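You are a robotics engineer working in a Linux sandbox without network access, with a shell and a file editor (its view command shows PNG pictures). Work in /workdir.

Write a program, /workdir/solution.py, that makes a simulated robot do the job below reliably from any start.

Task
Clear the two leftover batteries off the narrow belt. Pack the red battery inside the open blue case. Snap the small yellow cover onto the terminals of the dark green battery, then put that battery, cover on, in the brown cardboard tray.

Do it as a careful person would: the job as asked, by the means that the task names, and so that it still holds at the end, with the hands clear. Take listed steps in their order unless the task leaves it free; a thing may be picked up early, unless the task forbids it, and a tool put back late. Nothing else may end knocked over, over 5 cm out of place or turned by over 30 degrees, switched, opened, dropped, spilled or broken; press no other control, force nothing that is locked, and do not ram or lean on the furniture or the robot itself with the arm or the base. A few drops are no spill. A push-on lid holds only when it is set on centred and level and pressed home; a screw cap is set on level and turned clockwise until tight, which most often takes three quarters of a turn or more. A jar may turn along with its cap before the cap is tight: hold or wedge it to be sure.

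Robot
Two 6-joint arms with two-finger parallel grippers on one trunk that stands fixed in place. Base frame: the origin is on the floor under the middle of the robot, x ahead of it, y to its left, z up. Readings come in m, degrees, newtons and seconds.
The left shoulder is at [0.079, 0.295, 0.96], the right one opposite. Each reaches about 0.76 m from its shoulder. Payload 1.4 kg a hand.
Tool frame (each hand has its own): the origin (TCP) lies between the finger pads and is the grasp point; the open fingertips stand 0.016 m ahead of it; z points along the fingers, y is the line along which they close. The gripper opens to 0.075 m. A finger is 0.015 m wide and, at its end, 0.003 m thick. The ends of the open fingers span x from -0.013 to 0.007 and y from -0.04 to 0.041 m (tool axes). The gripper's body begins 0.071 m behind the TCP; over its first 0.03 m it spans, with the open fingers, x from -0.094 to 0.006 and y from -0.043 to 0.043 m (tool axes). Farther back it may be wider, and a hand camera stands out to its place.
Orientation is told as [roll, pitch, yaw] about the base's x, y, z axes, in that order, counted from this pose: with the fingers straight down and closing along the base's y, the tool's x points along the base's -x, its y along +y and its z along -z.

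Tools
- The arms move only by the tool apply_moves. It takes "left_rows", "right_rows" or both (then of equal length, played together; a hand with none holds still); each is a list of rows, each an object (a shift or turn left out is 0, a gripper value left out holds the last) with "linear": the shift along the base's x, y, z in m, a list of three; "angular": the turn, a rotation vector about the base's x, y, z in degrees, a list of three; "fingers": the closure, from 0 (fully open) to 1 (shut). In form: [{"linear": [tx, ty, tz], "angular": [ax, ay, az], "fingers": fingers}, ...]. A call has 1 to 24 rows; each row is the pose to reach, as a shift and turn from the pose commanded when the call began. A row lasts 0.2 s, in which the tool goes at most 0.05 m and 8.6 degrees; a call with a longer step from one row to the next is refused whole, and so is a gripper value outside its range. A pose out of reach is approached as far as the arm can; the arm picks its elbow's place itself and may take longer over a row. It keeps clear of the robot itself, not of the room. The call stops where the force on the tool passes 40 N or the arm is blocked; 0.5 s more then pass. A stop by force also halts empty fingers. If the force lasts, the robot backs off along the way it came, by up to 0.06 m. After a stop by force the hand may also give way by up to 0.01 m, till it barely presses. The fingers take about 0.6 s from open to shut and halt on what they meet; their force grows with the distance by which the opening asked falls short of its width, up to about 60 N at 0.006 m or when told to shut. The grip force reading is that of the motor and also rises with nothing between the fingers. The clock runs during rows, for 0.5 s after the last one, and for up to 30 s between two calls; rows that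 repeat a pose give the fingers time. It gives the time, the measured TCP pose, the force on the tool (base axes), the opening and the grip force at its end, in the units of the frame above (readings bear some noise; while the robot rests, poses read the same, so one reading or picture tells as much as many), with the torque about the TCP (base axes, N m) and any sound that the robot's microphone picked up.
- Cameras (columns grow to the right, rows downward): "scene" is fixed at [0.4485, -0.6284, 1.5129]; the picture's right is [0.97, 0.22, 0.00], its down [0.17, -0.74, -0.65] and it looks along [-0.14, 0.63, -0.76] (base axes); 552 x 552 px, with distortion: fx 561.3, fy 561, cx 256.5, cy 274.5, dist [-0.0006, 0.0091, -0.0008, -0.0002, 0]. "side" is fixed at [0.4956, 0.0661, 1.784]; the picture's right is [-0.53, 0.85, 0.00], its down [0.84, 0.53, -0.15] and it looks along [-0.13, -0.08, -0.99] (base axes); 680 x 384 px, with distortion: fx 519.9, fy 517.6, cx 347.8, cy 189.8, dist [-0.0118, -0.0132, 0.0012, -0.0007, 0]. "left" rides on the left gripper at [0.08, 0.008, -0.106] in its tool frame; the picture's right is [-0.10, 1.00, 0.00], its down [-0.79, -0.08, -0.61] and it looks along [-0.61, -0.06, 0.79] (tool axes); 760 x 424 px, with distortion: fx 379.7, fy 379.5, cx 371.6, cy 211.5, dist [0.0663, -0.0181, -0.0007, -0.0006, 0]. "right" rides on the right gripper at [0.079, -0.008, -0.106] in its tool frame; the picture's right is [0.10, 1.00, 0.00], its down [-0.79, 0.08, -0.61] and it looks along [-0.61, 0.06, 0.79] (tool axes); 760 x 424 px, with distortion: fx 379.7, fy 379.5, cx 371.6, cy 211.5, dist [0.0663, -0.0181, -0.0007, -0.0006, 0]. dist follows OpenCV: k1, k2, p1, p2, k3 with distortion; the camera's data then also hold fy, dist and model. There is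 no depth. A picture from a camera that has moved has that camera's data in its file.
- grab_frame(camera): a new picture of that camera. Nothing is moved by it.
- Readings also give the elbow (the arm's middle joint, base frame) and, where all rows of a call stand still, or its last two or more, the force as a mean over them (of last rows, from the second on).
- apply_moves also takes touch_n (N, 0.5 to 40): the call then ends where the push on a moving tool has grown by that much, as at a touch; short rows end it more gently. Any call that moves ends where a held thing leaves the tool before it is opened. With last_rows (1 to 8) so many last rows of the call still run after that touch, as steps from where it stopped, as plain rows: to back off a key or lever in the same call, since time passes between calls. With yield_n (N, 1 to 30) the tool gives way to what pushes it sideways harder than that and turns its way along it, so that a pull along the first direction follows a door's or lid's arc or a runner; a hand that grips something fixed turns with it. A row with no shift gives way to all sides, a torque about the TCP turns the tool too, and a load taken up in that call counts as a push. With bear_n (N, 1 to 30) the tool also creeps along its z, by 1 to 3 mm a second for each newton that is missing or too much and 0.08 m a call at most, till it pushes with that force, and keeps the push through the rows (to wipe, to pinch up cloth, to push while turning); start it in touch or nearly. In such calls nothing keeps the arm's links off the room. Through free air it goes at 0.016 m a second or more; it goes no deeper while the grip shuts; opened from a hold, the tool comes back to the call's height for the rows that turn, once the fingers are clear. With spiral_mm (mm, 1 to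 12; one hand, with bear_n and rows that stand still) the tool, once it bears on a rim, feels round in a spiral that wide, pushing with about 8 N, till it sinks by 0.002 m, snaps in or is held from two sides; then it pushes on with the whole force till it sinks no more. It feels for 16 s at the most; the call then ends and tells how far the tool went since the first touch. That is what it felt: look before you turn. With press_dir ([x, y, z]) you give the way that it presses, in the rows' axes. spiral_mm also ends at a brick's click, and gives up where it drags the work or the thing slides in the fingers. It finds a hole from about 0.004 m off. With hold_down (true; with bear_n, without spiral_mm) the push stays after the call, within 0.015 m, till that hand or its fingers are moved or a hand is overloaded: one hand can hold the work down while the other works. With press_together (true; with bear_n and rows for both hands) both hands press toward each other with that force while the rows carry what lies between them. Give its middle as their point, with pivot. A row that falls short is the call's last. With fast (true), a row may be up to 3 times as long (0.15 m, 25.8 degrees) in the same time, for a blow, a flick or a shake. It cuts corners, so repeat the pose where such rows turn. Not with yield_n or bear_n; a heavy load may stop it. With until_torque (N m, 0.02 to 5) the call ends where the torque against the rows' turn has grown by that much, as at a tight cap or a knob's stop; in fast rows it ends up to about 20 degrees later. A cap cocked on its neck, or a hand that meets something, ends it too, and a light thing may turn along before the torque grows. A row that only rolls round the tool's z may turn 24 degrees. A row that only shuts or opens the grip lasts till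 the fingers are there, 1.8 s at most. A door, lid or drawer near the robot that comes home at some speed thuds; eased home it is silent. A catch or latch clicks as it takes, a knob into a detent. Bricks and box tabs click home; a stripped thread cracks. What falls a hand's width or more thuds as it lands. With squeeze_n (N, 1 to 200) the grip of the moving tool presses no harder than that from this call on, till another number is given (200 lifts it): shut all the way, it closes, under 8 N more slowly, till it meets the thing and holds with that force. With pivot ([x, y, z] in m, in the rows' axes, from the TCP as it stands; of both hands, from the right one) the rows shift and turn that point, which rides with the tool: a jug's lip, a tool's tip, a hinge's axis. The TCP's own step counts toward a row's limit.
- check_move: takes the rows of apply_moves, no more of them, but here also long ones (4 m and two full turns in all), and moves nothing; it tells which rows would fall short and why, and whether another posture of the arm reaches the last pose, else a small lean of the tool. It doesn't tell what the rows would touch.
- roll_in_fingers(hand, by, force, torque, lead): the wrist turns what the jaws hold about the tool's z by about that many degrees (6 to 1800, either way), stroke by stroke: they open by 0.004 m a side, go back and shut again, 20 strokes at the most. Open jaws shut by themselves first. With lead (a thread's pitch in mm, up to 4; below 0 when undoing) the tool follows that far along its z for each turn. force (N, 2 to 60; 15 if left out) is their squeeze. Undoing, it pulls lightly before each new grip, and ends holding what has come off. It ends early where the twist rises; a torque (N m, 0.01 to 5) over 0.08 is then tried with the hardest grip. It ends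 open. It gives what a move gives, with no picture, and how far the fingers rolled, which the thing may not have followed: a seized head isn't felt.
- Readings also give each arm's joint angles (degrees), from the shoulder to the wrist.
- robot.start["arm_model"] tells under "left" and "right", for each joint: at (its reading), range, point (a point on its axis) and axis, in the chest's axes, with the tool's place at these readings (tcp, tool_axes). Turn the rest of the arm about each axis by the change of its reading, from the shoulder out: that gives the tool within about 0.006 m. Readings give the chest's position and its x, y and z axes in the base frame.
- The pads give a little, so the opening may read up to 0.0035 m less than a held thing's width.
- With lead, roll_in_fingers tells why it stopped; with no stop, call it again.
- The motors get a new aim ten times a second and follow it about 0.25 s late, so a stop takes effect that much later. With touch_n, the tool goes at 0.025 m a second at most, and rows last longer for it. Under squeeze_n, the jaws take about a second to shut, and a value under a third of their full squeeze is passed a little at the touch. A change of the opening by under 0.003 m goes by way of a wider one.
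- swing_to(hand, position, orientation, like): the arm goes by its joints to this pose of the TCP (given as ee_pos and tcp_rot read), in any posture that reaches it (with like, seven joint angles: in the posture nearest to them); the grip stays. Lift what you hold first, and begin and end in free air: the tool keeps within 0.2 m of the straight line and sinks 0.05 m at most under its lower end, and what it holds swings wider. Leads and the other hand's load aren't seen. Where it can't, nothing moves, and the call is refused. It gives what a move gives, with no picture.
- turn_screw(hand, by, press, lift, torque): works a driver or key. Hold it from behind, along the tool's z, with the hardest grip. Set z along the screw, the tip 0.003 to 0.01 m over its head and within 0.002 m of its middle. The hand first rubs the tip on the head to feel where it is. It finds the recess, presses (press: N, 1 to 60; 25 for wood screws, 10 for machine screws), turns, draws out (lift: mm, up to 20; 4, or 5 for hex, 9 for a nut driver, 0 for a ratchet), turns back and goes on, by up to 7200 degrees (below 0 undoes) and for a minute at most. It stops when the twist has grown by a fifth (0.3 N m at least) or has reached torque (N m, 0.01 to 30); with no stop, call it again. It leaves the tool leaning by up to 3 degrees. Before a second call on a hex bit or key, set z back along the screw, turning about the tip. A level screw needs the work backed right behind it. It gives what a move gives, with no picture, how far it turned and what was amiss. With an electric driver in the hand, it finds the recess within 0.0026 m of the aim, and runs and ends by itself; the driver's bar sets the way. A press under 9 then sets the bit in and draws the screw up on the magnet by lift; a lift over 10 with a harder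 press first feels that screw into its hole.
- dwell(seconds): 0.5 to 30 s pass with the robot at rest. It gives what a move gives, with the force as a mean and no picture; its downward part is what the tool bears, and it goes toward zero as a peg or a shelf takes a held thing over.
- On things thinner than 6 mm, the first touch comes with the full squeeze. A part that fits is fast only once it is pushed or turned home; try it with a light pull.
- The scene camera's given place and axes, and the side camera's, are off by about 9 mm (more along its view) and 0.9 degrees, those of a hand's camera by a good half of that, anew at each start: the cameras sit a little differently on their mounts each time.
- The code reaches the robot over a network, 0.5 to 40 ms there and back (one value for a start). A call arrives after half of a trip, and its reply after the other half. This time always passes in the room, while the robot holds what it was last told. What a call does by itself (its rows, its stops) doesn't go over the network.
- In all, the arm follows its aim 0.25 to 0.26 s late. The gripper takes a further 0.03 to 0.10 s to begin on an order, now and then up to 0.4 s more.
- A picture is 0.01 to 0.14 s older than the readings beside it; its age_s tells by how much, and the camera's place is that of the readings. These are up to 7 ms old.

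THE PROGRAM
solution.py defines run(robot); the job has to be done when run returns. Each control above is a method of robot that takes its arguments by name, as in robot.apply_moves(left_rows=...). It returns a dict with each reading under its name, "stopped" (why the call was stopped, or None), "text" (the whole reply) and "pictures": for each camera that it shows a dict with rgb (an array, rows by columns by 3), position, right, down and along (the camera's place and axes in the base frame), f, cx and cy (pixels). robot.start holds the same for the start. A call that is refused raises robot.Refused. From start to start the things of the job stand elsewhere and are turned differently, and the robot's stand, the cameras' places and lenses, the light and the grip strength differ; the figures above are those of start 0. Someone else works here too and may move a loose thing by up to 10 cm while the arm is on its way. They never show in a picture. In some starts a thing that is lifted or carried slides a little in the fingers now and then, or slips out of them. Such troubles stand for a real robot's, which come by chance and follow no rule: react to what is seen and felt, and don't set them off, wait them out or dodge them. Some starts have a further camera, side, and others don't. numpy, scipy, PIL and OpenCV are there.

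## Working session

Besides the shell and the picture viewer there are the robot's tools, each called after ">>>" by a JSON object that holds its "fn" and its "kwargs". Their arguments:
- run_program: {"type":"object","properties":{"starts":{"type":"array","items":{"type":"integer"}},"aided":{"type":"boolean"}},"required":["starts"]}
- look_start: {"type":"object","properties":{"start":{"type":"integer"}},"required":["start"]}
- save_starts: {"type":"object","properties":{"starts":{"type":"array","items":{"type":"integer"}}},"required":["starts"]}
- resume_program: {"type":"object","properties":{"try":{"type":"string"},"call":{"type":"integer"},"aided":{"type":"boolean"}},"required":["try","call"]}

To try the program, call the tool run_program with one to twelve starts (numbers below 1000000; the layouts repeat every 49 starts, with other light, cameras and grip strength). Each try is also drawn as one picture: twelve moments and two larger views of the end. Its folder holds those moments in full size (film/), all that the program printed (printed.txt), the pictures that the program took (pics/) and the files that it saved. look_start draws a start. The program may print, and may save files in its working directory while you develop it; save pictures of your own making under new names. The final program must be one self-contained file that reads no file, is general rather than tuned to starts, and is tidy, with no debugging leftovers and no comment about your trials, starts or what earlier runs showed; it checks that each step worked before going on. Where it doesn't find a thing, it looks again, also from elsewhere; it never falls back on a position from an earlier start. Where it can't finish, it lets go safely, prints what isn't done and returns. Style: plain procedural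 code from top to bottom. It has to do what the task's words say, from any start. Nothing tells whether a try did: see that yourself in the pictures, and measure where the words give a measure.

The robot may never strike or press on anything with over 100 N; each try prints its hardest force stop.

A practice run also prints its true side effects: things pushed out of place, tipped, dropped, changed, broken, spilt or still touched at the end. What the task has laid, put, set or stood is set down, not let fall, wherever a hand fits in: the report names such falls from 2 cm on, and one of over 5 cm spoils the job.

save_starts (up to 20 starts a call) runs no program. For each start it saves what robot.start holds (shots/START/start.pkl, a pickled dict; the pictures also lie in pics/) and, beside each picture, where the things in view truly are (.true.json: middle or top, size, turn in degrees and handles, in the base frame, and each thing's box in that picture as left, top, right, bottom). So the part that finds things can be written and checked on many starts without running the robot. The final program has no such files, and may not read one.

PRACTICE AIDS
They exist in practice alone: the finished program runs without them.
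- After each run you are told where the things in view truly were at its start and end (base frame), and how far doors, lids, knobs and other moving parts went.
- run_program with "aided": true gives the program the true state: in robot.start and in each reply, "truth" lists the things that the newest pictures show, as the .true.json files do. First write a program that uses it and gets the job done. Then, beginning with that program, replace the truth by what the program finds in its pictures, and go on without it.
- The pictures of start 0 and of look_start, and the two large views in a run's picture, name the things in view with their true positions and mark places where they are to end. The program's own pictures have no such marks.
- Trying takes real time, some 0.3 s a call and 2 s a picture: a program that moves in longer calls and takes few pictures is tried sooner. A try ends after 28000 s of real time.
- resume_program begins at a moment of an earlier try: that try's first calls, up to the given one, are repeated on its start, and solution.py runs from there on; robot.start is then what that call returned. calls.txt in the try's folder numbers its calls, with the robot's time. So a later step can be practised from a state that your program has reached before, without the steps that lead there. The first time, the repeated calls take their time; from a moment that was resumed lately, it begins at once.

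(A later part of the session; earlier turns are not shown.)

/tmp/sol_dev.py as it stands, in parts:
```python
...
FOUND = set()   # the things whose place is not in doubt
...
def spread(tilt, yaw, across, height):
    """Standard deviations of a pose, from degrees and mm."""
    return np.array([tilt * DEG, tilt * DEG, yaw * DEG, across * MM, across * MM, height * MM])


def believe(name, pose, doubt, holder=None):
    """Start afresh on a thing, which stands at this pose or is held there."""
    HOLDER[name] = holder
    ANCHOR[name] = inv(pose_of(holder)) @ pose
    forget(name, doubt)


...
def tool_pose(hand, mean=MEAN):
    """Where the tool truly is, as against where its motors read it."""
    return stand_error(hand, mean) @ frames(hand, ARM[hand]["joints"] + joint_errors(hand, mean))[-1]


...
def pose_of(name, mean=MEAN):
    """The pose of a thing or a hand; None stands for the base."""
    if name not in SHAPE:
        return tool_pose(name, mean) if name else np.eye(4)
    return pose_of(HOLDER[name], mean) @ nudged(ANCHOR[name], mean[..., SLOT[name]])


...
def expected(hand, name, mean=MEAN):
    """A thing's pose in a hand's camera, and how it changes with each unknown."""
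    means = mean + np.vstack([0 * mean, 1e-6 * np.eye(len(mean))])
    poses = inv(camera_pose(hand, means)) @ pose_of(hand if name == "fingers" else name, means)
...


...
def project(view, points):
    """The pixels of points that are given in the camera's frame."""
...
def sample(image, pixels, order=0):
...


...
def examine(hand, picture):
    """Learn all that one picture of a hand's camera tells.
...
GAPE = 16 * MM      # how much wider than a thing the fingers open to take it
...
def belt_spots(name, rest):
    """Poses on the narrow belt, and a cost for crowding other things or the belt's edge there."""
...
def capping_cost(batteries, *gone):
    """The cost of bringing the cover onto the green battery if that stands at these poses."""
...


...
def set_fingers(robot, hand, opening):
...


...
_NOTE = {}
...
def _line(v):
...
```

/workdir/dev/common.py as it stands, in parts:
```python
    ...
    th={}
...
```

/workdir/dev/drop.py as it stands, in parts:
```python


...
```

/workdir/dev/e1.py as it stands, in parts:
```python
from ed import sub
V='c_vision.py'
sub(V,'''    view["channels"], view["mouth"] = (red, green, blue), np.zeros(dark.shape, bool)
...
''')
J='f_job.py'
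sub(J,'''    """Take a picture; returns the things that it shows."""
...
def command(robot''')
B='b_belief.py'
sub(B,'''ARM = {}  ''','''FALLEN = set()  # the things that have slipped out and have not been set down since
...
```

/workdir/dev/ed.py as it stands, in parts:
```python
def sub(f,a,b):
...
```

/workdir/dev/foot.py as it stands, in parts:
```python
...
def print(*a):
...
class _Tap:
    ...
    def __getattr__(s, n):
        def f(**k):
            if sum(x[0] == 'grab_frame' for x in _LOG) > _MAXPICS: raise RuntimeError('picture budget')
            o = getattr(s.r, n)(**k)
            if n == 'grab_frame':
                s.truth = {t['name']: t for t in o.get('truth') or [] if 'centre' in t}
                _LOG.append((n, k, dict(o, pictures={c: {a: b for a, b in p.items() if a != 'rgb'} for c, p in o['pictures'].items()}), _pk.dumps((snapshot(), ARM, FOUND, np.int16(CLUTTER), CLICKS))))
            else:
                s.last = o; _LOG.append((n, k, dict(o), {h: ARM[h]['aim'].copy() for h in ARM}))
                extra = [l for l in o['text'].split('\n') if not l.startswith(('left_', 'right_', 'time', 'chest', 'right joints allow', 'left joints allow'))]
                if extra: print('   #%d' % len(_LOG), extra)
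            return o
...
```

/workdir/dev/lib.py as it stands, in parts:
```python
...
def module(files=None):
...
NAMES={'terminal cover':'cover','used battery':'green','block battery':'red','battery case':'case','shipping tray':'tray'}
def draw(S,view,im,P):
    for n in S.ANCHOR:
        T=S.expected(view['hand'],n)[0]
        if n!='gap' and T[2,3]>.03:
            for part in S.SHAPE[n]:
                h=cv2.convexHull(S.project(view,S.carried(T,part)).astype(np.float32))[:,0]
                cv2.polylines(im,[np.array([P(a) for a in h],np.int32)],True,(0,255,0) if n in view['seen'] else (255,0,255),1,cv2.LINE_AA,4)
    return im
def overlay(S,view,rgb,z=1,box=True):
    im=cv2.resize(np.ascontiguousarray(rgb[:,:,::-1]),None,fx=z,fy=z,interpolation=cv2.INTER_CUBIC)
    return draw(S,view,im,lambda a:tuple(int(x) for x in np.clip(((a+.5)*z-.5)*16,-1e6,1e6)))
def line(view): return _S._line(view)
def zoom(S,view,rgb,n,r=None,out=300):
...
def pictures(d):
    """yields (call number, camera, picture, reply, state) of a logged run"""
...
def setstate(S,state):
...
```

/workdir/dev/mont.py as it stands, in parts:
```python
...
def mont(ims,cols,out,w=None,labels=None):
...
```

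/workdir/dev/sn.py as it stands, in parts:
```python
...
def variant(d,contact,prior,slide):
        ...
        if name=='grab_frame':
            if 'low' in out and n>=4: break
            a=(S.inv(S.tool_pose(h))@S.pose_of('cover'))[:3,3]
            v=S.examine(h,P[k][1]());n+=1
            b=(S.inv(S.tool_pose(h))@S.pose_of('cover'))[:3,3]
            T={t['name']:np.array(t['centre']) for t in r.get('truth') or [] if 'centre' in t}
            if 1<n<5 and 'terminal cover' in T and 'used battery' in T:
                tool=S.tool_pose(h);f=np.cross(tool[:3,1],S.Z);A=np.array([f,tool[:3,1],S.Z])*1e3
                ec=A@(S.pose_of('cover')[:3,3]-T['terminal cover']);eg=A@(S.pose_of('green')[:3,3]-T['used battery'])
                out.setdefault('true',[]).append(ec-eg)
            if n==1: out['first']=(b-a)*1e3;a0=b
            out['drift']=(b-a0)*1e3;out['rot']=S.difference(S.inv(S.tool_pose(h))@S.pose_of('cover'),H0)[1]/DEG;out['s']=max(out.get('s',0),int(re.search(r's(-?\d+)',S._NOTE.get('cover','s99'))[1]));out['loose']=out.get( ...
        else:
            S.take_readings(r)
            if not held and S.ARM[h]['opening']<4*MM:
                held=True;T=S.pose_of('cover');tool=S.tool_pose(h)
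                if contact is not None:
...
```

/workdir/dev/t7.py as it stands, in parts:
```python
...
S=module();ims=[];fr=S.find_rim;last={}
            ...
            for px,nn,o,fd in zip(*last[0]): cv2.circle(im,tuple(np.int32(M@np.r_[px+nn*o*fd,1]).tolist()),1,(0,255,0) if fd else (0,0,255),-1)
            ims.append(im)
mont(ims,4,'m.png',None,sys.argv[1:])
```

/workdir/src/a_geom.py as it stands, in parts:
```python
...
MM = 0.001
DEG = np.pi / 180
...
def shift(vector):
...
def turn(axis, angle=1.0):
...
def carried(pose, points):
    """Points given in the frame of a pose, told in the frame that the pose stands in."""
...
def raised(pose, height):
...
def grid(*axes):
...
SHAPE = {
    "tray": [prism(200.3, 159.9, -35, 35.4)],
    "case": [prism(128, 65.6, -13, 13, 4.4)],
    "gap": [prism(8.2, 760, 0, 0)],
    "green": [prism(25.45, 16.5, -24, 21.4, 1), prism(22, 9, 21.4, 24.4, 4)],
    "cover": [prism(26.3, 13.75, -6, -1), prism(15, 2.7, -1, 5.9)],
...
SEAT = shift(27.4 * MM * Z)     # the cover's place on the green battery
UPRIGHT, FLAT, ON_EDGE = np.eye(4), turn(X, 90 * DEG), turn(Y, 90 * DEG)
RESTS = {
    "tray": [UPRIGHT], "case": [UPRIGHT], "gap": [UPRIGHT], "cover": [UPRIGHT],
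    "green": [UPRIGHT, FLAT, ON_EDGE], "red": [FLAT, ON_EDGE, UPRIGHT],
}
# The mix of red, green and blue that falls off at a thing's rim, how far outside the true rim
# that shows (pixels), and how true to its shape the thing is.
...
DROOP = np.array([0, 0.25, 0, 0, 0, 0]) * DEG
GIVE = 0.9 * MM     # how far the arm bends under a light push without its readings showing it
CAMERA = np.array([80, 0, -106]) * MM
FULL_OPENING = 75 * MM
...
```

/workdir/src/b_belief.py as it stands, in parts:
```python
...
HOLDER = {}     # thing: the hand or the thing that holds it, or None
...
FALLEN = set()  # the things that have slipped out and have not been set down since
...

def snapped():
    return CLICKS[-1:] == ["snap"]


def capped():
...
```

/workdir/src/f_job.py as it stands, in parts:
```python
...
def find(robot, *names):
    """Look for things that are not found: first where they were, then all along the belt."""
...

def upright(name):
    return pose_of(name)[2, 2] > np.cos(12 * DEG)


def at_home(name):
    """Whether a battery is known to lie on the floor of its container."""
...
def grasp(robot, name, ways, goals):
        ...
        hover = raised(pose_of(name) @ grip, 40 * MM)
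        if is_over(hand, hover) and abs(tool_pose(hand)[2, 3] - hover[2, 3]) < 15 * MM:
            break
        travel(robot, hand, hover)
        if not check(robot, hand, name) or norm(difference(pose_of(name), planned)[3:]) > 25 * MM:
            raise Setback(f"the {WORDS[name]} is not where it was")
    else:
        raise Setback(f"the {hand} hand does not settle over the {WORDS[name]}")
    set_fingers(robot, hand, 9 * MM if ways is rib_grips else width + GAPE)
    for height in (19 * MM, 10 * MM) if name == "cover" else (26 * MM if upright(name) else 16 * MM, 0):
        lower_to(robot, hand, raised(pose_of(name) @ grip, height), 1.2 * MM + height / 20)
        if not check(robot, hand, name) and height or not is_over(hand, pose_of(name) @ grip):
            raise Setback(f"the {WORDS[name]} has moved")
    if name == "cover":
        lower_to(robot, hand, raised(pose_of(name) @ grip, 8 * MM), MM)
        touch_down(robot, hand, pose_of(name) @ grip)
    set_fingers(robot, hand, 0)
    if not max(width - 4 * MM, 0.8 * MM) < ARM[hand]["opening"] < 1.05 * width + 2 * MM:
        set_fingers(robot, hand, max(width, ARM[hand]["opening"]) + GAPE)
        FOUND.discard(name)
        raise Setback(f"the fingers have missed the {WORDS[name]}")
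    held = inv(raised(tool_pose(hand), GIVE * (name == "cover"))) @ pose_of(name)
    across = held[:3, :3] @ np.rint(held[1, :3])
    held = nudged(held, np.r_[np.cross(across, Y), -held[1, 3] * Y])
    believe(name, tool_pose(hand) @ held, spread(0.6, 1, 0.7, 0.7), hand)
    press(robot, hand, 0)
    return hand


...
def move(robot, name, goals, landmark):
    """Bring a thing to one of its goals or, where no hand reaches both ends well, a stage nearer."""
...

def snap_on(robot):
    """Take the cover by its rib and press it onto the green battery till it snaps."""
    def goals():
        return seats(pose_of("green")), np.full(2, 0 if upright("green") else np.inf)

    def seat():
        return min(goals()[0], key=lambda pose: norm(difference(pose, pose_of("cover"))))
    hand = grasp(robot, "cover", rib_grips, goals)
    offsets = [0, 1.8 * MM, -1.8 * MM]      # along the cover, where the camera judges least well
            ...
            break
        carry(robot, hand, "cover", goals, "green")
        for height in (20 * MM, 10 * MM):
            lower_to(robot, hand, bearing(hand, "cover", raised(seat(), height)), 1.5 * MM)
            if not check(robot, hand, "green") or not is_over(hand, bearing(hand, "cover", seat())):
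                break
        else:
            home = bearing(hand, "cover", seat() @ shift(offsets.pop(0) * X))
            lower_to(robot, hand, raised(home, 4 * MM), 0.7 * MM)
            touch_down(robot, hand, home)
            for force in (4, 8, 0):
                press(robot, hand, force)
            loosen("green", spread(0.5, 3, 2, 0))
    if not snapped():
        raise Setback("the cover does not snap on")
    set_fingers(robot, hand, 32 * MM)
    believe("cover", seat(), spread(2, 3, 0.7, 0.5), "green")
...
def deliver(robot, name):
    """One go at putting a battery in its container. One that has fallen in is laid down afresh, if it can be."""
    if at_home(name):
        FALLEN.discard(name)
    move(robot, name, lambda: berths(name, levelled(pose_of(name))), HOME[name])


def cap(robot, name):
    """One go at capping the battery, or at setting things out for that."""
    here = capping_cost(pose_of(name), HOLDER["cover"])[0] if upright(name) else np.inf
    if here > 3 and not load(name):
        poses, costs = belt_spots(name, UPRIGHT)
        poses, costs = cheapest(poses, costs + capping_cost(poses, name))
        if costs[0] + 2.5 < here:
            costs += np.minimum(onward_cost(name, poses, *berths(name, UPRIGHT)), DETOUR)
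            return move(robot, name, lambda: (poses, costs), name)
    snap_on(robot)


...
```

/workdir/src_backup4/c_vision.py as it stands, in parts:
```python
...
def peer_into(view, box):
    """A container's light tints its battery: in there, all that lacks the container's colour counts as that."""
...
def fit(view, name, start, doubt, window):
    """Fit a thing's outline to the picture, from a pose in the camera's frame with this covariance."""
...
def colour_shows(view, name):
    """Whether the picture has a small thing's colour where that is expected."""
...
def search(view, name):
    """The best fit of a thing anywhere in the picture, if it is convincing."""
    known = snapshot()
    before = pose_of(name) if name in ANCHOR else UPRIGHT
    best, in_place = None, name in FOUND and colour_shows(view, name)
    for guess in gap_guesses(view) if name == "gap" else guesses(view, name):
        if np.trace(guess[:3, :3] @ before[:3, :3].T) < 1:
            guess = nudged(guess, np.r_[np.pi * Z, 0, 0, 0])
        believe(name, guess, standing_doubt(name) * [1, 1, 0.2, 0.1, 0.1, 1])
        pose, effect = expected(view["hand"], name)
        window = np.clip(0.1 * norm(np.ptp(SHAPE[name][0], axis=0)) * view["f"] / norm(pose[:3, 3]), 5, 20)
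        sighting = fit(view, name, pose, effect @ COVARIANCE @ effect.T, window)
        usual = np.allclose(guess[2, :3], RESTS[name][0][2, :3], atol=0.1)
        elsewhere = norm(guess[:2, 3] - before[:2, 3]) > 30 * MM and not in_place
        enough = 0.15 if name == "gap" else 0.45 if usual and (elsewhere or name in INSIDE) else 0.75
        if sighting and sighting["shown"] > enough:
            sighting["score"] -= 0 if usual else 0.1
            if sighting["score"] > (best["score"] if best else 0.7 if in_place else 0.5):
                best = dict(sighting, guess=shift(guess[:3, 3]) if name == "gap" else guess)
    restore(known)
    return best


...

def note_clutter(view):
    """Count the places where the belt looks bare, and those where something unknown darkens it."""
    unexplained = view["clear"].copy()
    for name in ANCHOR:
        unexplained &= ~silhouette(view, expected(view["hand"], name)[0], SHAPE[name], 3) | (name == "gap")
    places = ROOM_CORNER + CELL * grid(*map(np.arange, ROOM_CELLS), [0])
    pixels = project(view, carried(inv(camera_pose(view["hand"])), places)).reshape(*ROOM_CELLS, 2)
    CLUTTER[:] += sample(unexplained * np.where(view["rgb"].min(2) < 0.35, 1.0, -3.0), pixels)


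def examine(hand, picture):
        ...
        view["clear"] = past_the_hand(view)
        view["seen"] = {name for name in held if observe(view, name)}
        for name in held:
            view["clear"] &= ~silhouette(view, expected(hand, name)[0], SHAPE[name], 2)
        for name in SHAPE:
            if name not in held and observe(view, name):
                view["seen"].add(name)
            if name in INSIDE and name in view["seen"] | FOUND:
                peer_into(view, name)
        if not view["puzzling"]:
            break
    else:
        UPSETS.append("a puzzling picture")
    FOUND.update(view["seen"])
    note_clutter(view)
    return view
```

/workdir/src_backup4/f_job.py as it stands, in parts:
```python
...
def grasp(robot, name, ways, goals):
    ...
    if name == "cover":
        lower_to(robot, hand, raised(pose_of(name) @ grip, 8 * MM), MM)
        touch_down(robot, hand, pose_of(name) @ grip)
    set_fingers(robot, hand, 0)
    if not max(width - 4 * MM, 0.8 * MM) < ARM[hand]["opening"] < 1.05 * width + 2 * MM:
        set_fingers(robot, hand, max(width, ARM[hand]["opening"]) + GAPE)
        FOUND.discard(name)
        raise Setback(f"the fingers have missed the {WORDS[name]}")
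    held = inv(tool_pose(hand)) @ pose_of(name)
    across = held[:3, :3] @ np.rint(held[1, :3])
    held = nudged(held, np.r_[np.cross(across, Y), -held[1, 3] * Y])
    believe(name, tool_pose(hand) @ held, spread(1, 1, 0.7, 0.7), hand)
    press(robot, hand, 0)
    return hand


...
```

```bash
cd /workdir/dev; export OMP_NUM_THREADS=1; python3 - <<'E'
s=open('t7.py').read()
s=s.replace("            ims.append(im)","""            for part in S.SHAPE[n]:
                q=S.project(v,S.carried(T,part));q=(np.c_[q,np.ones(len(q))]@M.T*16).astype(np.int32)
                if len(q)==8:
                    for i in range(8): cv2.line(im,tuple(q[i].tolist()),tuple(q[(i+2)%8].tolist()),(255,0,0),1,cv2.LINE_AA,4);cv2.line(im,tuple(q[i].tolist()),tuple(q[i^1].tolist()),(255,0,0),1,cv2.LINE_AA,4)
                else: cv2.polylines(im,[cv2.convexHull(q)],True,(255,0,0),1,cv2.LINE_AA,4)
            ims.append(im)""")
open('t7.py','w').write(s)
E
python3 t7.py 020_start4:50:cover 020_start4:60:cover 020_start4:79:cover 020_start4:89:cover 020_start0:50:cover 020_start0:53:cover 020_start0:74:cover 020_start0:84:cover
```

```text
020_start4:50:cover (np.float64(0.9046466602129719), np.float64(1.0))
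020_start4:60:cover (np.float64(0.8840585941979131), np.float64(0.6666666666666666))
020_start4:79:cover (np.float64(0.8084772370486656), np.float64(0.576271186440678))
020_start4:89:cover (np.float64(0.5322528624415416), np.float64(0.6101694915254238))
020_start0:50:cover (np.float64(0.868477703741671), np.float64(1.0))
020_start0:53:cover (np.float64(0.9268558951965066), np.float64(0.7692307692307693))
020_start0:74:cover (np.float64(0.7758007117437722), np.float64(0.4716981132075472))
020_start0:84:cover (np.float64(0.41985767536428326), np.float64(0.48148148148148145))
```

View /workdir/dev/m.png

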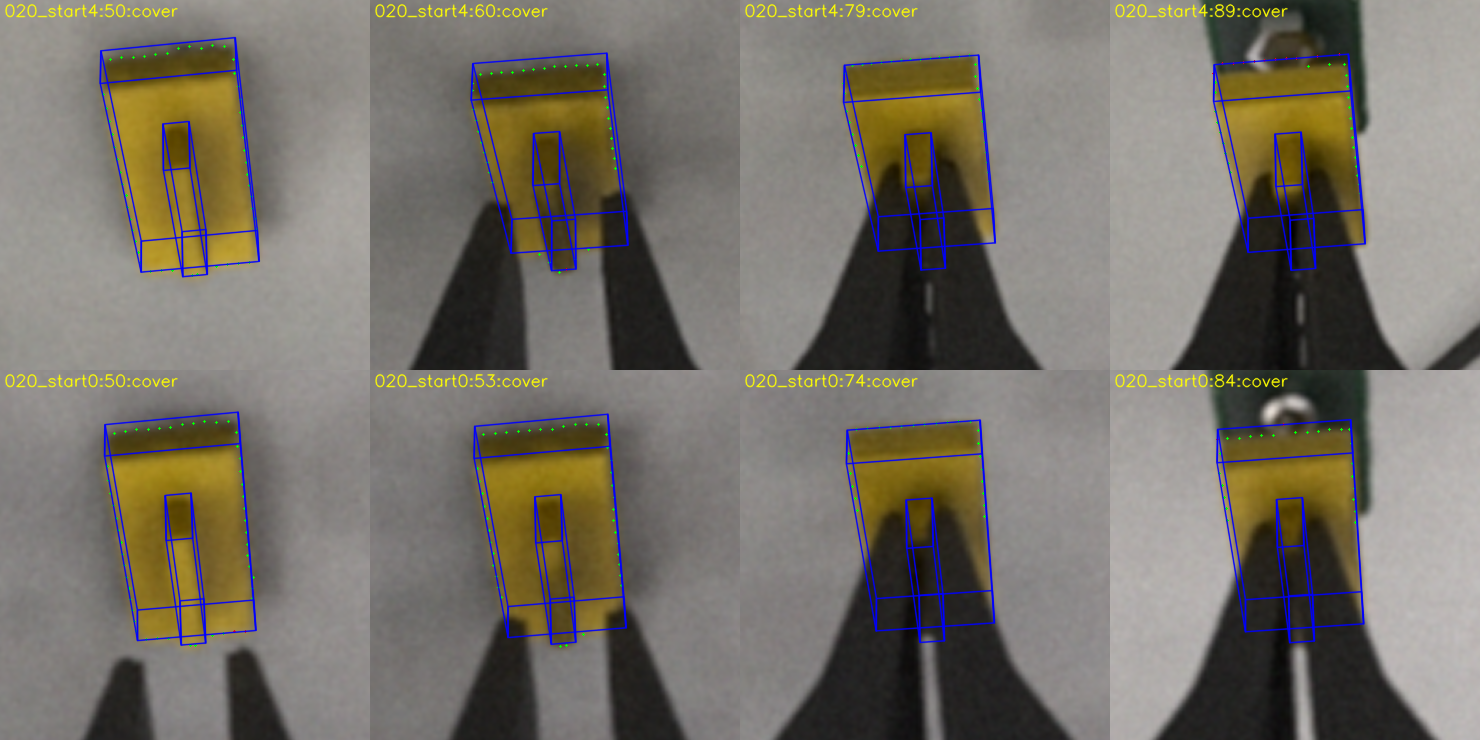

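```bash
cd /workdir/dev; export OMP_NUM_THREADS=1; cat > t10.py <<'E'
from lib import *
S=module();np.set_printoptions(precision=2,linewidth=200)
for run,ks in (('020_start0',(74,81,84)),('020_start4',(79,89))):
  T=None
  for k,c,p,rep,state in pictures(run):
    if k in ks:
        setstate(S,state);p=p();v=S.examine(c,p)
        if T is None: T=S.expected(c,'cover')[0]
        sx=np.sign(S.inv(T)[0,3])
        pts=S.project(v,S.carried(T,S.grid([sx*13.15],[-5.5,-5,5,5.5],[-6])*1e-3))
        line=pts[:,None]+np.arange(-6,7)[:,None]*[0,1]
        C=np.stack([S.sample(v['rgb'][...,i],line,1) for i in range(3)],-1).mean(0)
        print(run,k,line.shape,_S._line(v) if 0 else '');print((C.T*100).round().astype(int))
E
python3 t10.py
```

```text
020_start0 74 (4, 13, 2) 
[[81 81 80 80 81 79 71 63 62 62 64 65 66]
 [82 81 81 80 81 77 67 56 53 52 54 55 55]
 [81 80 80 80 78 69 51 31 20 16 16 16 14]]
020_start0 81 (4, 13, 2) 
[[30 30 29 30 32 38 47 53 55 55 57 59 59]
 [36 35 35 34 35 37 42 46 47 46 48 50 49]
 [32 32 32 31 30 27 25 22 18 16 16 16 14]]
020_start0 84 (4, 13, 2) 
[[24 24 25 25 26 35 47 54 56 56 56 59 60]
 [27 27 28 27 27 33 42 47 48 47 48 50 50]
 [25 25 26 24 21 22 23 22 18 16 16 16 14]]
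020_start4 79 (4, 13, 2) 
[[83 83 83 82 84 82 73 65 64 65 64 64 65]
 [83 84 83 82 83 79 68 58 55 55 54 54 56]
 [82 83 82 81 80 72 53 32 21 16 15 15 16]]
020_start4 89 (4, 13, 2) 
[[26 26 26 26 28 37 55 68 72 74 74 75 75]
 [29 30 29 29 30 35 50 60 62 63 63 63 63]
 [27 28 28 27 24 21 24 22 17 15 14 14 14]]
```

```bash
cd /workdir/dev; export OMP_NUM_THREADS=1; python3 - <<'E'
s=open('sn.py').read()
s=s.replace("eg=A@(S.pose_of('green')[:3,3]-T['used battery'])","eg=A@((S.pose_of('green')@S.SEAT)[:3,3]-S.SEAT[:3,3]-T['used battery'])")
open('sn.py','w').write(s)
E
V="[((0,0),(.6,1,.7,.7),(.2,.3,.2,.1,.1,.2)),((0,0),(.6,1,1,.4),(.2,.3,.2,.1,.1,.2)),((1,-.5),(.6,1,1,.3),(.2,.3,.2,.1,.1,.2)),((.5,-.3),(.6,1,1,.3),(.2,.3,.2,.1,.1,.2))]"
python3 sn.py "$V" '020_*' > /tmp/a.txt & python3 sn.py "$V" '016_start1[0257]' | grep -v _start; wait; grep -v _start /tmp/a.txt
```

```text
     believed-true [ 0.8 -0.4  0.9] | [ 0.5 -0.4  1.2] | [ 0.7 -0.4  1. ] | [ 0.6 -0.4  1.1]
     believed-true [ 1.1 -0.1  0.1] | [ 0.8 -0.1  0.5] | [ 0.6 -0.1  0.6] | [ 0.7 -0.1  0.6]
     believed-true [-1.3 -2.   2.7] | [-1.6 -2.   2.9] | [-1.5 -2.   2.8] | [-1.6 -2.   2.9]
     believed-true [-0.8  0.2  2. ] | [-1.4  0.2  2.4] | [-0.5  0.2  1.8] | [-1.   0.2  2.2]
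[[-0.04 -0.59  1.43]
 [-0.42 -0.58  1.75]
 [-0.15 -0.58  1.56]
 [-0.34 -0.58  1.7 ]] [[1.01 0.86 1.  ]
 [1.06 0.88 0.96]
 [0.89 0.85 0.85]
 [0.97 0.87 0.89]]
     believed-true [ 0.4 -0.2  1. ] | [ 0.4 -0.2  1.1] | [-0.2 -0.1  1.7] | [ 0.1 -0.1  1.4]
     believed-true [0.4 0.6 1.4] | [-0.3  0.6  1.9] | [0.4 0.6 1.4] | [-0.   0.6  1.7]
     believed-true [1.6 0.2 0.5] | [1.3 0.2 0.7] | [1.5 0.2 0.6] | [1.4 0.2 0.7]
     believed-true [ 2.1  0.5 -0.7] | [1.2 0.5 0.4] | [ 2.2  0.5 -0.7] | [ 1.6  0.5 -0.1]
     believed-true [ 0.3  0.1 -0.1] | [0.  0.1 0.2] | [0.1 0.1 0.2] | [-0.   0.1  0.3]
     believed-true [ 0.7 -0.1  1.4] | [ 0.3 -0.1  1.8] | [ 0.8 -0.1  1.3] | [ 0.5 -0.1  1.6]
     believed-true [1.  0.2 1.1] | [0.9 0.2 1.2] | [0.4 0.2 1.7] | [0.6 0.2 1.5]
     believed-true [-0.6 -0.2  1.9] | [-1.  -0.2  2.1] | [-1.5 -0.2  2.4] | [-1.3 -0.2  2.3]
[[0.75 0.13 0.81]
 [0.36 0.15 1.18]
 [0.46 0.15 1.07]
 [0.36 0.15 1.16]] [[0.79 0.28 0.8 ]
 [0.72 0.28 0.67]
 [1.03 0.28 0.93]
 [0.85 0.28 0.75]]
```

```bash
cd /workdir/dev; export OMP_NUM_THREADS=1; python3 - <<'E'
from ed import sub
sub('a_geom.py','GIVE = 0.9 * MM     # how far the arm bends under a light push without its readings showing it\n','')
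sub('f_job.py','inv(raised(tool_pose(hand), GIVE * (name == "cover"))) @','inv(tool_pose(hand)) @')
sub('f_job.py','spread(0.6, 1, 0.7, 0.7), hand)','spread(0.6, 1, 1, 0.4), hand)')
sub('f_job.py','raised(home, 4 * MM)','raised(home, 5 * MM)')
sub('a_geom.py','''    "tray": [UPRIGHT], "case": [UPRIGHT], "gap": [UPRIGHT], "cover": [UPRIGHT],
    "green": [UPRIGHT, FLAT, ON_EDGE], "red": [FLAT, ON_EDGE, UPRIGHT],
}''','''    "tray": [UPRIGHT], "case": [UPRIGHT], "gap": [UPRIGHT], "cover": [UPRIGHT, TIPPED, TIPPED.T],
    "green": [UPRIGHT, FLAT, ON_EDGE], "red": [FLAT, ON_EDGE, UPRIGHT],
}''')
sub('a_geom.py','''UPRIGHT, FLAT, ON_EDGE = np.eye(4), turn(X, 90 * DEG), turn(Y, 90 * DEG)
RESTS''','''UPRIGHT, FLAT, ON_EDGE, TIPPED = np.eye(4), turn(X, 90 * DEG), turn(Y, 90 * DEG), turn(X, 129 * DEG)
# The ways in which each thing can lie, the usual one first.
RESTS''')
sub('c_vision.py','''        if np.trace(guess[:3, :3] @ before[:3, :3].T) < 1:
''','''        usual = np.allclose(guess[2, :3], RESTS[name][0][2, :3], atol=0.1)
        if usual and np.trace(guess[:3, :3] @ before[:3, :3].T) < 1:
''')
sub('c_vision.py','''        usual = np.allclose(guess[2, :3], RESTS[name][0][2, :3], atol=0.1)
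        elsewhere''','''        elsewhere''')
E
cat > t9.py <<'E'
# search for a toppled thing in logged aided runs: t9.py GLOB name [mask]
from lib import *
import os
S=module();ims=[];lab=[];name=sys.argv[2];TN={v:k for k,v in NAMES.items()}[name];fit=S.fit;log=[]
def f(view,n,start,*a):
    s=fit(view,n,start,*a)
    if n==name: log.append('%s%d/%d'%('xyz'[abs((view['camera']@start)[2,:3]).argmax()],*((s['score']*100,s['shown']*100) if s else (0,0))))
    return s
S.fit=f
for d in sorted(glob.glob('/workdir/runs/'+sys.argv[1])):
    d=os.path.basename(d);P=list(pictures(d));n=0
    for k,c,p,rep,state in P:
        t=[t for t in rep['truth'] if t['name']==TN]
        if not t or t[0]['tilt']<8 or n>=3: continue
        n+=1
        if n==1: print(d,t[0]['centre'],t[0]['yaw'])
        setstate(S,state);S.FOUND.discard(name);p=p();log.clear();v=S.examine(c,p);print('  ',k,*log,S._NOTE.get(name),(S.pose_of(name)[:3,3]*1e3).round(),S.pose_of(name)[:3,2].round(2))
        if name not in v['seen']: S.believe(name,S.shift(t[0]['centre']),np.zeros(6))
        rgb=p['rgb'].copy()
        if len(sys.argv)>3: rgb[v['colour'][name]]=(255,0,0)
        im=zoom(S,v,rgb,name,r=None,out=250)
        if im is not None: ims.append(im);lab.append(d[9:]+':%d'%k)
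mont(ims,6,'m.png',None,lab)
E
python3 t9.py '021*' cover; cp m.png m1.png; python3 t9.py '021*' green 1; python3 -c "
import cv2,numpy as np
cv2.imwrite('m.png',np.vstack([cv2.imread('m1.png'),cv2.imread('m.png')]))"
```

```text
021_start1 [0.508, -0.076, 0.74] -55.0
   41 y61/100 z37/100 z20/100 y33/100 y33/100 51/100 s-0 NEW [503. -74. 740.] [-0.67 -0.39 -0.63]
   43 y67/100 z49/100 y25/100 y18/100 58/100 s-0 NEW [505. -74. 740.] [-0.65 -0.43 -0.63]
   45 z42/100 y76/100 y76/100 y26/100 67/100 s0 NEW [505. -74. 740.] [-0.64 -0.44 -0.63]
021_start6 [0.504, -0.097, 0.74] -102.0
   40 y73/100 z30/100 y26/100 z34/100 y15/100 63/100 s-0 NEW [514. -97. 740.] [-0.76  0.16 -0.63]
   42 y73/100 z55/100 y36/100 64/100 s0 NEW [514. -97. 740.] [-0.77  0.12 -0.63]
   44 y54/100 None [517. -92. 741.] [ 0. -0.  1.]
021_start8 [0.551, -0.104, 0.74] -112.0
   39 y73/100 z30/100 y25/100 63/100 s-0 NEW [ 569. -103.  740.] [-0.72  0.3  -0.63]
   41 y68/100 z53/100 y27/100 59/100 s0 NEW [ 568. -102.  740.] [-0.72  0.28 -0.63]
   43 y65/100 z39/100 z34/100 y22/100 55/100 s0 NEW [ 569. -103.  740.] [-0.72  0.29 -0.63]
021_start1 [0.439, 0.057, 0.748] -158.0
   69 x61/100 y31/100 z33/100 z30/100 52/100 s2 NEW [436.  58. 748.] [-0.47  0.88  0.  ]
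   71 x68/100 y62/100 z15/100 z15/100 58/100 s1 NEW [435.  59. 748.] [-0.45  0.89 -0.  ]
   73 x66/100 y28/100 y20/100 z23/100 z23/100 56/100 s2 NEW [434.  59. 748.] [-0.47  0.88  0.01]
021_start4 [0.424, 0.067, 0.748] 43.0
   69 x59/100 z31/100 z17/100 y47/100 None [437.  38. 761.] [0.42 0.24 0.88]
   71 y48/100 x48/100 z18/100 z15/100 None [419.  65. 743.] [-0.53  0.85  0.01]
   73 x71/100 y35/100 z18/100 z19/100 61/100 s2 NEW [415.  64. 748.] [-0.52  0.85  0.01]
021_start6 [0.495, 0.068, 0.748] 178.0
   67 x48/100 y21/100 y22/100 z18/100 z20/100 None [531. 104. 761.] [0.1  0.46 0.88]
   69 x58/100 y38/100 y30/100 z21/100 z8/100 None [531. 104. 761.] [0.1  0.46 0.88]
   71 x88/100 z83/100 y0/100 z15/100 84/100 s3 NEW [505.  81. 759.] [0.02 0.01 1.  ]
021_start8 [0.553, 0.071, 0.744] -44.0
   68 y68/100 x52/100 z17/100 z19/100 y35/100 x47/100 y70/100 z17/100 z19/100 y35/100 60/100 s-1 NEW [573.  74. 743.] [0.7  0.71 0.  ]
   70 y44/100 z32/100 x19/100 z14/100 x36/100 z32/100 None [571.  72. 743.] [-0.72 -0.69 -0.01]
   72 y58/100 x33/100 y14/100 x11/100 z6/100 z13/100 None [571.  72. 743.] [-0.72 -0.69 -0.  ]
```

View /workdir/dev/m.png

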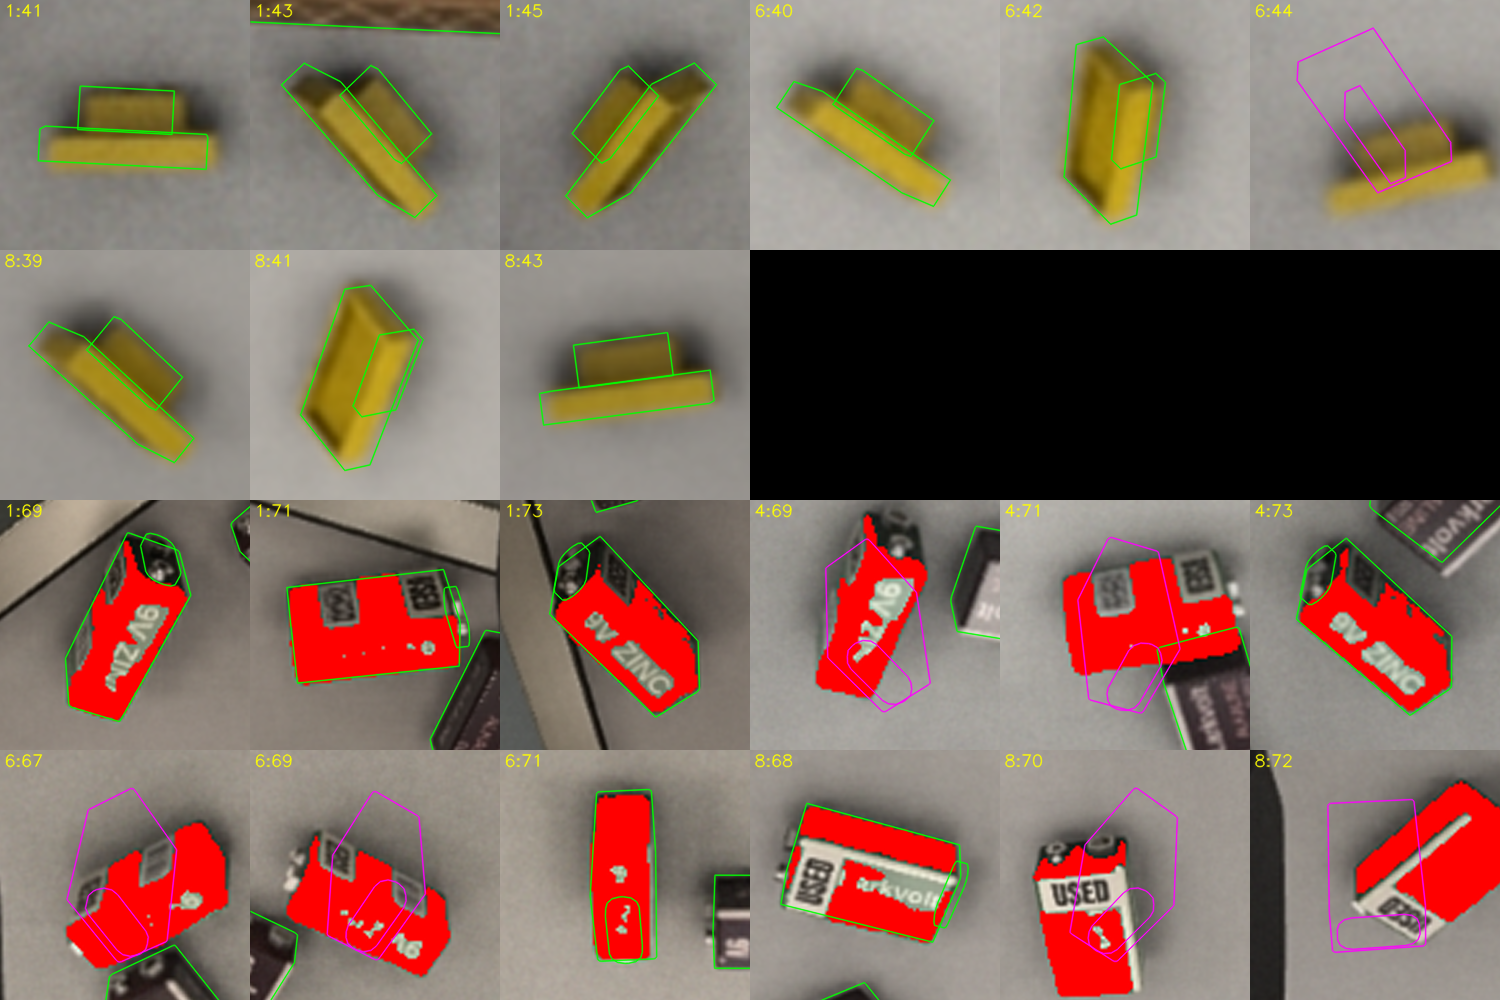

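```bash
cd /workdir/dev; export OMP_NUM_THREADS=1; python3 - <<'E'
from ed import sub
sub('a_geom.py','''# The mix of red, green''','''RIGHTING = {"cover": 82 * DEG, "green": 90 * DEG, "red": 60 * DEG}  # the turn after which a toppled thing settles back
# The mix of red, green''')
sub('c_vision.py','''    best, in_place = None, name in FOUND and colour_shows(view, name)
''','''    in_place = name in FOUND - FALLEN and colour_shows(view, name) or name == "cover" and capped()
    best, least = None, 0.7 if in_place else 0.43 if name in FALLEN else 0.5
''')
sub('c_vision.py','''            sighting["score"] -= 0 if usual else 0.1
            if sighting["score"] > (best["score"] if best else 0.7 if in_place else 0.5):''','''            sighting["score"] -= 0 if usual or name in FALLEN else 0.1
            if sighting["score"] > (best["score"] if best else least):''')
sub('c_vision.py','''def note_clutter(view):''','''def tell_ends(view):
    """A toppled green battery has its terminals at the end where its top face and labels break its colour."""
    marks = np.vstack([grid(np.linspace(-9, 9, 7), np.linspace(-5, 5, 4), [21.5]),
                       grid(np.linspace(-9, 9, 7), [-8.3, 8.3], np.linspace(11, 19, 4))]) * MM
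    poses = pose_of("green") @ np.array([UPRIGHT, shift(-2.6 * MM * Z) @ turn(X, np.pi)])
    rays = carried(inv(poses), view["camera"][None, :3, 3]) - marks
    facing = np.maximum((rays * np.trunc(marks / SHAPE["green"][0].max(0))).sum(-1) / norm(rays, axis=-1), 0)
    votes = np.where(view["colour"]["green"], -1.0, 1.0) * view["clear"]
    evidence = (facing * sample(votes, project(view, carried(inv(view["camera"]) @ poses, marks)))).sum(1)
    if evidence[1] > evidence[0] + 5:
        believe("green", poses[1], spread(1, 3, 2, 0.5))


def note_clutter(view):''')
sub('c_vision.py','''                peer_into(view, name)
''','''                peer_into(view, name)
            if name == "green" and name in view["seen"] - set(held) and toppled(name):
                tell_ends(view)
''')
sub('b_belief.py','''def snapped():''','''def toppled(name):
    """Whether a thing lies on another side than its usual one."""
    return abs(pose_of(name)[2, :3] @ RESTS[name][0][2, :3]) < np.cos(20 * DEG)


def snapped():''')
sub('f_job.py','''def upright(name):
    return pose_of(name)[2, 2] > np.cos(12 * DEG)


''','')
sub('f_job.py','''    set_fingers(robot, hand, 9 * MM if ways is rib_grips else width + GAPE)
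    for height in (19 * MM, 10 * MM) if name == "cover" else (26 * MM if upright(name) else 16 * MM, 0):''','''    by_rib, tall = ways is rib_grips, abs(pose_of(name)[2, 2]) > 0.9
    set_fingers(robot, hand, 9 * MM if by_rib else width + GAPE)
    for height in np.multiply((19, 10) if by_rib else (26, 0) if tall else (16, 0), MM):''')
sub('f_job.py','''    if name == "cover":
        lower_to''','''    if by_rib:
        lower_to''')
sub('f_job.py','np.full(2, 0 if upright("green") else np.inf)','np.full(2, np.inf if toppled("green") else 0)')
sub('f_job.py','''def snap_on(robot):''','''def set_right(robot, name):
    """Turn a toppled thing back onto its usual side, on the belt."""
    for _ in range(3):
        if not toppled(name):
            return
        pose = pose_of(name)
        axis = np.cross(pose[:3, :3] @ RESTS[name][0][2, :3], Z)
        spots = belt_spots(name, turn(axis / norm(axis), RIGHTING[name]) @ shift(-pose[:3, 3]) @ pose)
        move(robot, name, lambda: spots, name)
        FOUND.discard(name)
        find(robot, name)


def snap_on(robot):''')
sub('f_job.py','''    """One go at putting a battery in its container. One that has fallen in is laid down afresh, if it can be."""
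    if at_home(name):
        FALLEN.discard(name)
''','''    """One go at putting a battery in its container. One that has fallen in is laid down afresh, if it can be."""
    fallen = name in FALLEN
    if at_home(name) or name == "red":
        FALLEN.discard(name)
    if fallen and name == "red":
        set_right(robot, name)
''')
sub('f_job.py','''    here = capping_cost(pose_of(name), HOLDER["cover"])[0] if upright(name) else np.inf
''','''    for part in (name, "cover"):
        if toppled(part):
            return set_right(robot, part)
    here = capping_cost(pose_of(name), HOLDER["cover"])[0]
''')
E
python3 t9.py '021*' cover; python3 t9.py '021*' green
```

```text
021_start1 [0.508, -0.076, 0.74] -55.0
   41 y61/100 z37/100 z20/100 y33/100 y33/100 51/100 s-0 NEW [503. -74. 740.] [-0.67 -0.39 -0.63]
   43 y67/100 z49/100 y25/100 y18/100 58/100 s-0 NEW [505. -74. 740.] [-0.65 -0.43 -0.63]
   45 z42/100 y76/100 y76/100 y26/100 67/100 s0 NEW [505. -74. 740.] [-0.64 -0.44 -0.63]
021_start6 [0.504, -0.097, 0.74] -102.0
   40 y73/100 z30/100 y26/100 z34/100 y15/100 63/100 s-0 NEW [514. -97. 740.] [-0.76  0.16 -0.63]
   42 y73/100 z55/100 y36/100 64/100 s0 NEW [514. -97. 740.] [-0.77  0.12 -0.63]
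   44 y54/100 None [517. -92. 741.] [ 0. -0.  1.]
021_start8 [0.551, -0.104, 0.74] -112.0
   39 y73/100 z30/100 y25/100 63/100 s-0 NEW [ 569. -103.  740.] [-0.72  0.3  -0.63]
   41 y68/100 z53/100 y27/100 59/100 s0 NEW [ 568. -102.  740.] [-0.72  0.28 -0.63]
   43 y65/100 z39/100 z34/100 y22/100 55/100 s0 NEW [ 569. -103.  740.] [-0.72  0.29 -0.63]
021_start1 [0.439, 0.057, 0.748] -158.0
   69 x61/100 y31/100 z33/100 z30/100 52/100 s2 NEW [436.  58. 748.] [-0.47  0.88  0.  ]
   71 x68/100 y62/100 z15/100 z15/100 58/100 s1 NEW [435.  59. 748.] [-0.45  0.89 -0.  ]
   73 x66/100 y28/100 y20/100 z23/100 z23/100 56/100 s2 NEW [434.  59. 748.] [-0.47  0.88  0.01]
021_start4 [0.424, 0.067, 0.748] 43.0
   69 x59/100 z31/100 z17/100 y47/100 None [437.  38. 761.] [0.42 0.24 0.88]
   71 y48/100 x48/100 z18/100 z15/100 None [419.  65. 743.] [-0.53  0.85  0.01]
   73 x71/100 y35/100 z18/100 z19/100 61/100 s2 NEW [415.  64. 748.] [-0.52  0.85  0.01]
021_start6 [0.495, 0.068, 0.748] 178.0
   67 x48/100 y21/100 y22/100 z18/100 z20/100 None [531. 104. 761.] [0.1  0.46 0.88]
   69 x58/100 y38/100 y30/100 z21/100 z8/100 None [531. 104. 761.] [0.1  0.46 0.88]
   71 x88/100 z83/100 y0/100 z15/100 84/100 s3 NEW [505.  81. 759.] [0.02 0.01 1.  ]
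021_start8 [0.553, 0.071, 0.744] -44.0
   68 y68/100 x52/100 z17/100 z19/100 y35/100 x47/100 y70/100 z17/100 z19/100 y35/100 60/100 s-1 NEW [571.  73. 743.] [-0.7  -0.71 -0.  ]
   70 y44/100 z32/100 x19/100 z14/100 x36/100 z32/100 None [571.  72. 743.] [-0.72 -0.69 -0.01]
   72 y58/100 x33/100 y14/100 x11/100 z6/100 z13/100 None [571.  72. 743.] [-0.72 -0.69 -0.  ]
```

View /workdir/dev/m.png

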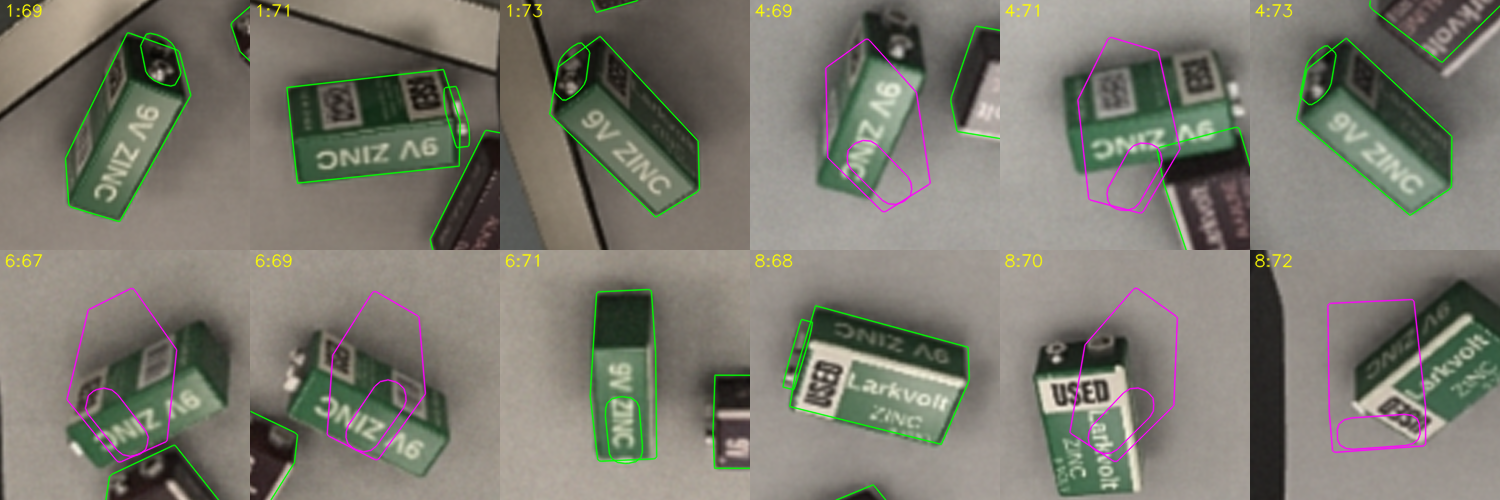

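```bash
cd /workdir/dev; export OMP_NUM_THREADS=1; sed -i 's/np.int16(CLUTTER), CLICKS)/np.int16(CLUTTER), CLICKS, FALLEN)/' foot.py; cat >> lib.py <<'E'
    S.FALLEN.clear();S.FALLEN.update(more[3] if len(more)>3 else [])
E
sed -i 's/S.FOUND.discard(name);/S.FOUND.discard(name);S.FALLEN.add(name);/' t9.py
python3 t9.py '021*' green | cut -c1-150
cat > x5.py <<'E'
_MAXPICS = 130; _SKIPRED = True; _DROPS = [('green', 0.0, 0, 30), ('cover', 0.3, 70, 25), ('green+cover', 0.3, 0, 25)]
E
python3 mk.py hook.py foot.py drop.py x5.py
```

```text
021_start1 [0.439, 0.057, 0.748] -158.0
   69 x61/100 y31/100 z33/100 z30/100 62/100 s2 NEW [436.  58. 748.] [-0.47  0.88  0.  ]
   71 x68/100 y62/100 z15/100 z15/100 68/100 s1 NEW [435.  59. 748.] [-0.45  0.89 -0.  ]
   73 x66/100 y28/100 y20/100 z23/100 z23/100 66/100 s2 NEW [434.  59. 748.] [-0.47  0.88  0.01]
021_start4 [0.424, 0.067, 0.748] 43.0
   69 x59/100 z31/100 z17/100 y47/100 59/100 s-0 NEW [417.  71. 748.] [-0.58  0.82  0.01]
   71 y48/100 x48/100 z18/100 z15/100 49/100 s1 NEW [416.  72. 748.] [-0.56  0.83  0.01]
   73 x71/100 y35/100 z18/100 z19/100 71/100 s2 NEW [415.  64. 748.] [-0.52  0.85  0.01]
021_start6 [0.495, 0.068, 0.748] 178.0
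   67 x48/100 y21/100 y22/100 z18/100 z20/100 48/100 s1 NEW [504.  69. 748.] [ 0.04 -1.   -0.01]
   69 x58/100 y38/100 y30/100 z21/100 z8/100 59/100 s0 NEW [504.  69. 748.] [ 0.   -1.    0.01]
   71 x88/100 z83/100 y0/100 z15/100 88/100 s1 NEW [503.  71. 748.] [ 0. -1. -0.]
021_start8 [0.553, 0.071, 0.744] -44.0
   68 y68/100 x52/100 z17/100 z19/100 y35/100 x47/100 y70/100 z17/100 z19/100 y35/100 70/100 s-1 NEW [571.  73. 743.] [-0.7  -0.71 -0.  ]
   70 y44/100 z32/100 x19/100 z14/100 x36/100 z32/100 44/100 s0 NEW [573.  73. 743.] [-0.7  -0.71 -0.  ]
   72 y58/100 x33/100 y14/100 x11/100 z6/100 z13/100 59/100 s1 NEW [571.  73. 743.] [-0.69 -0.72 -0.01]
1498 lines
unused ['_N']
```

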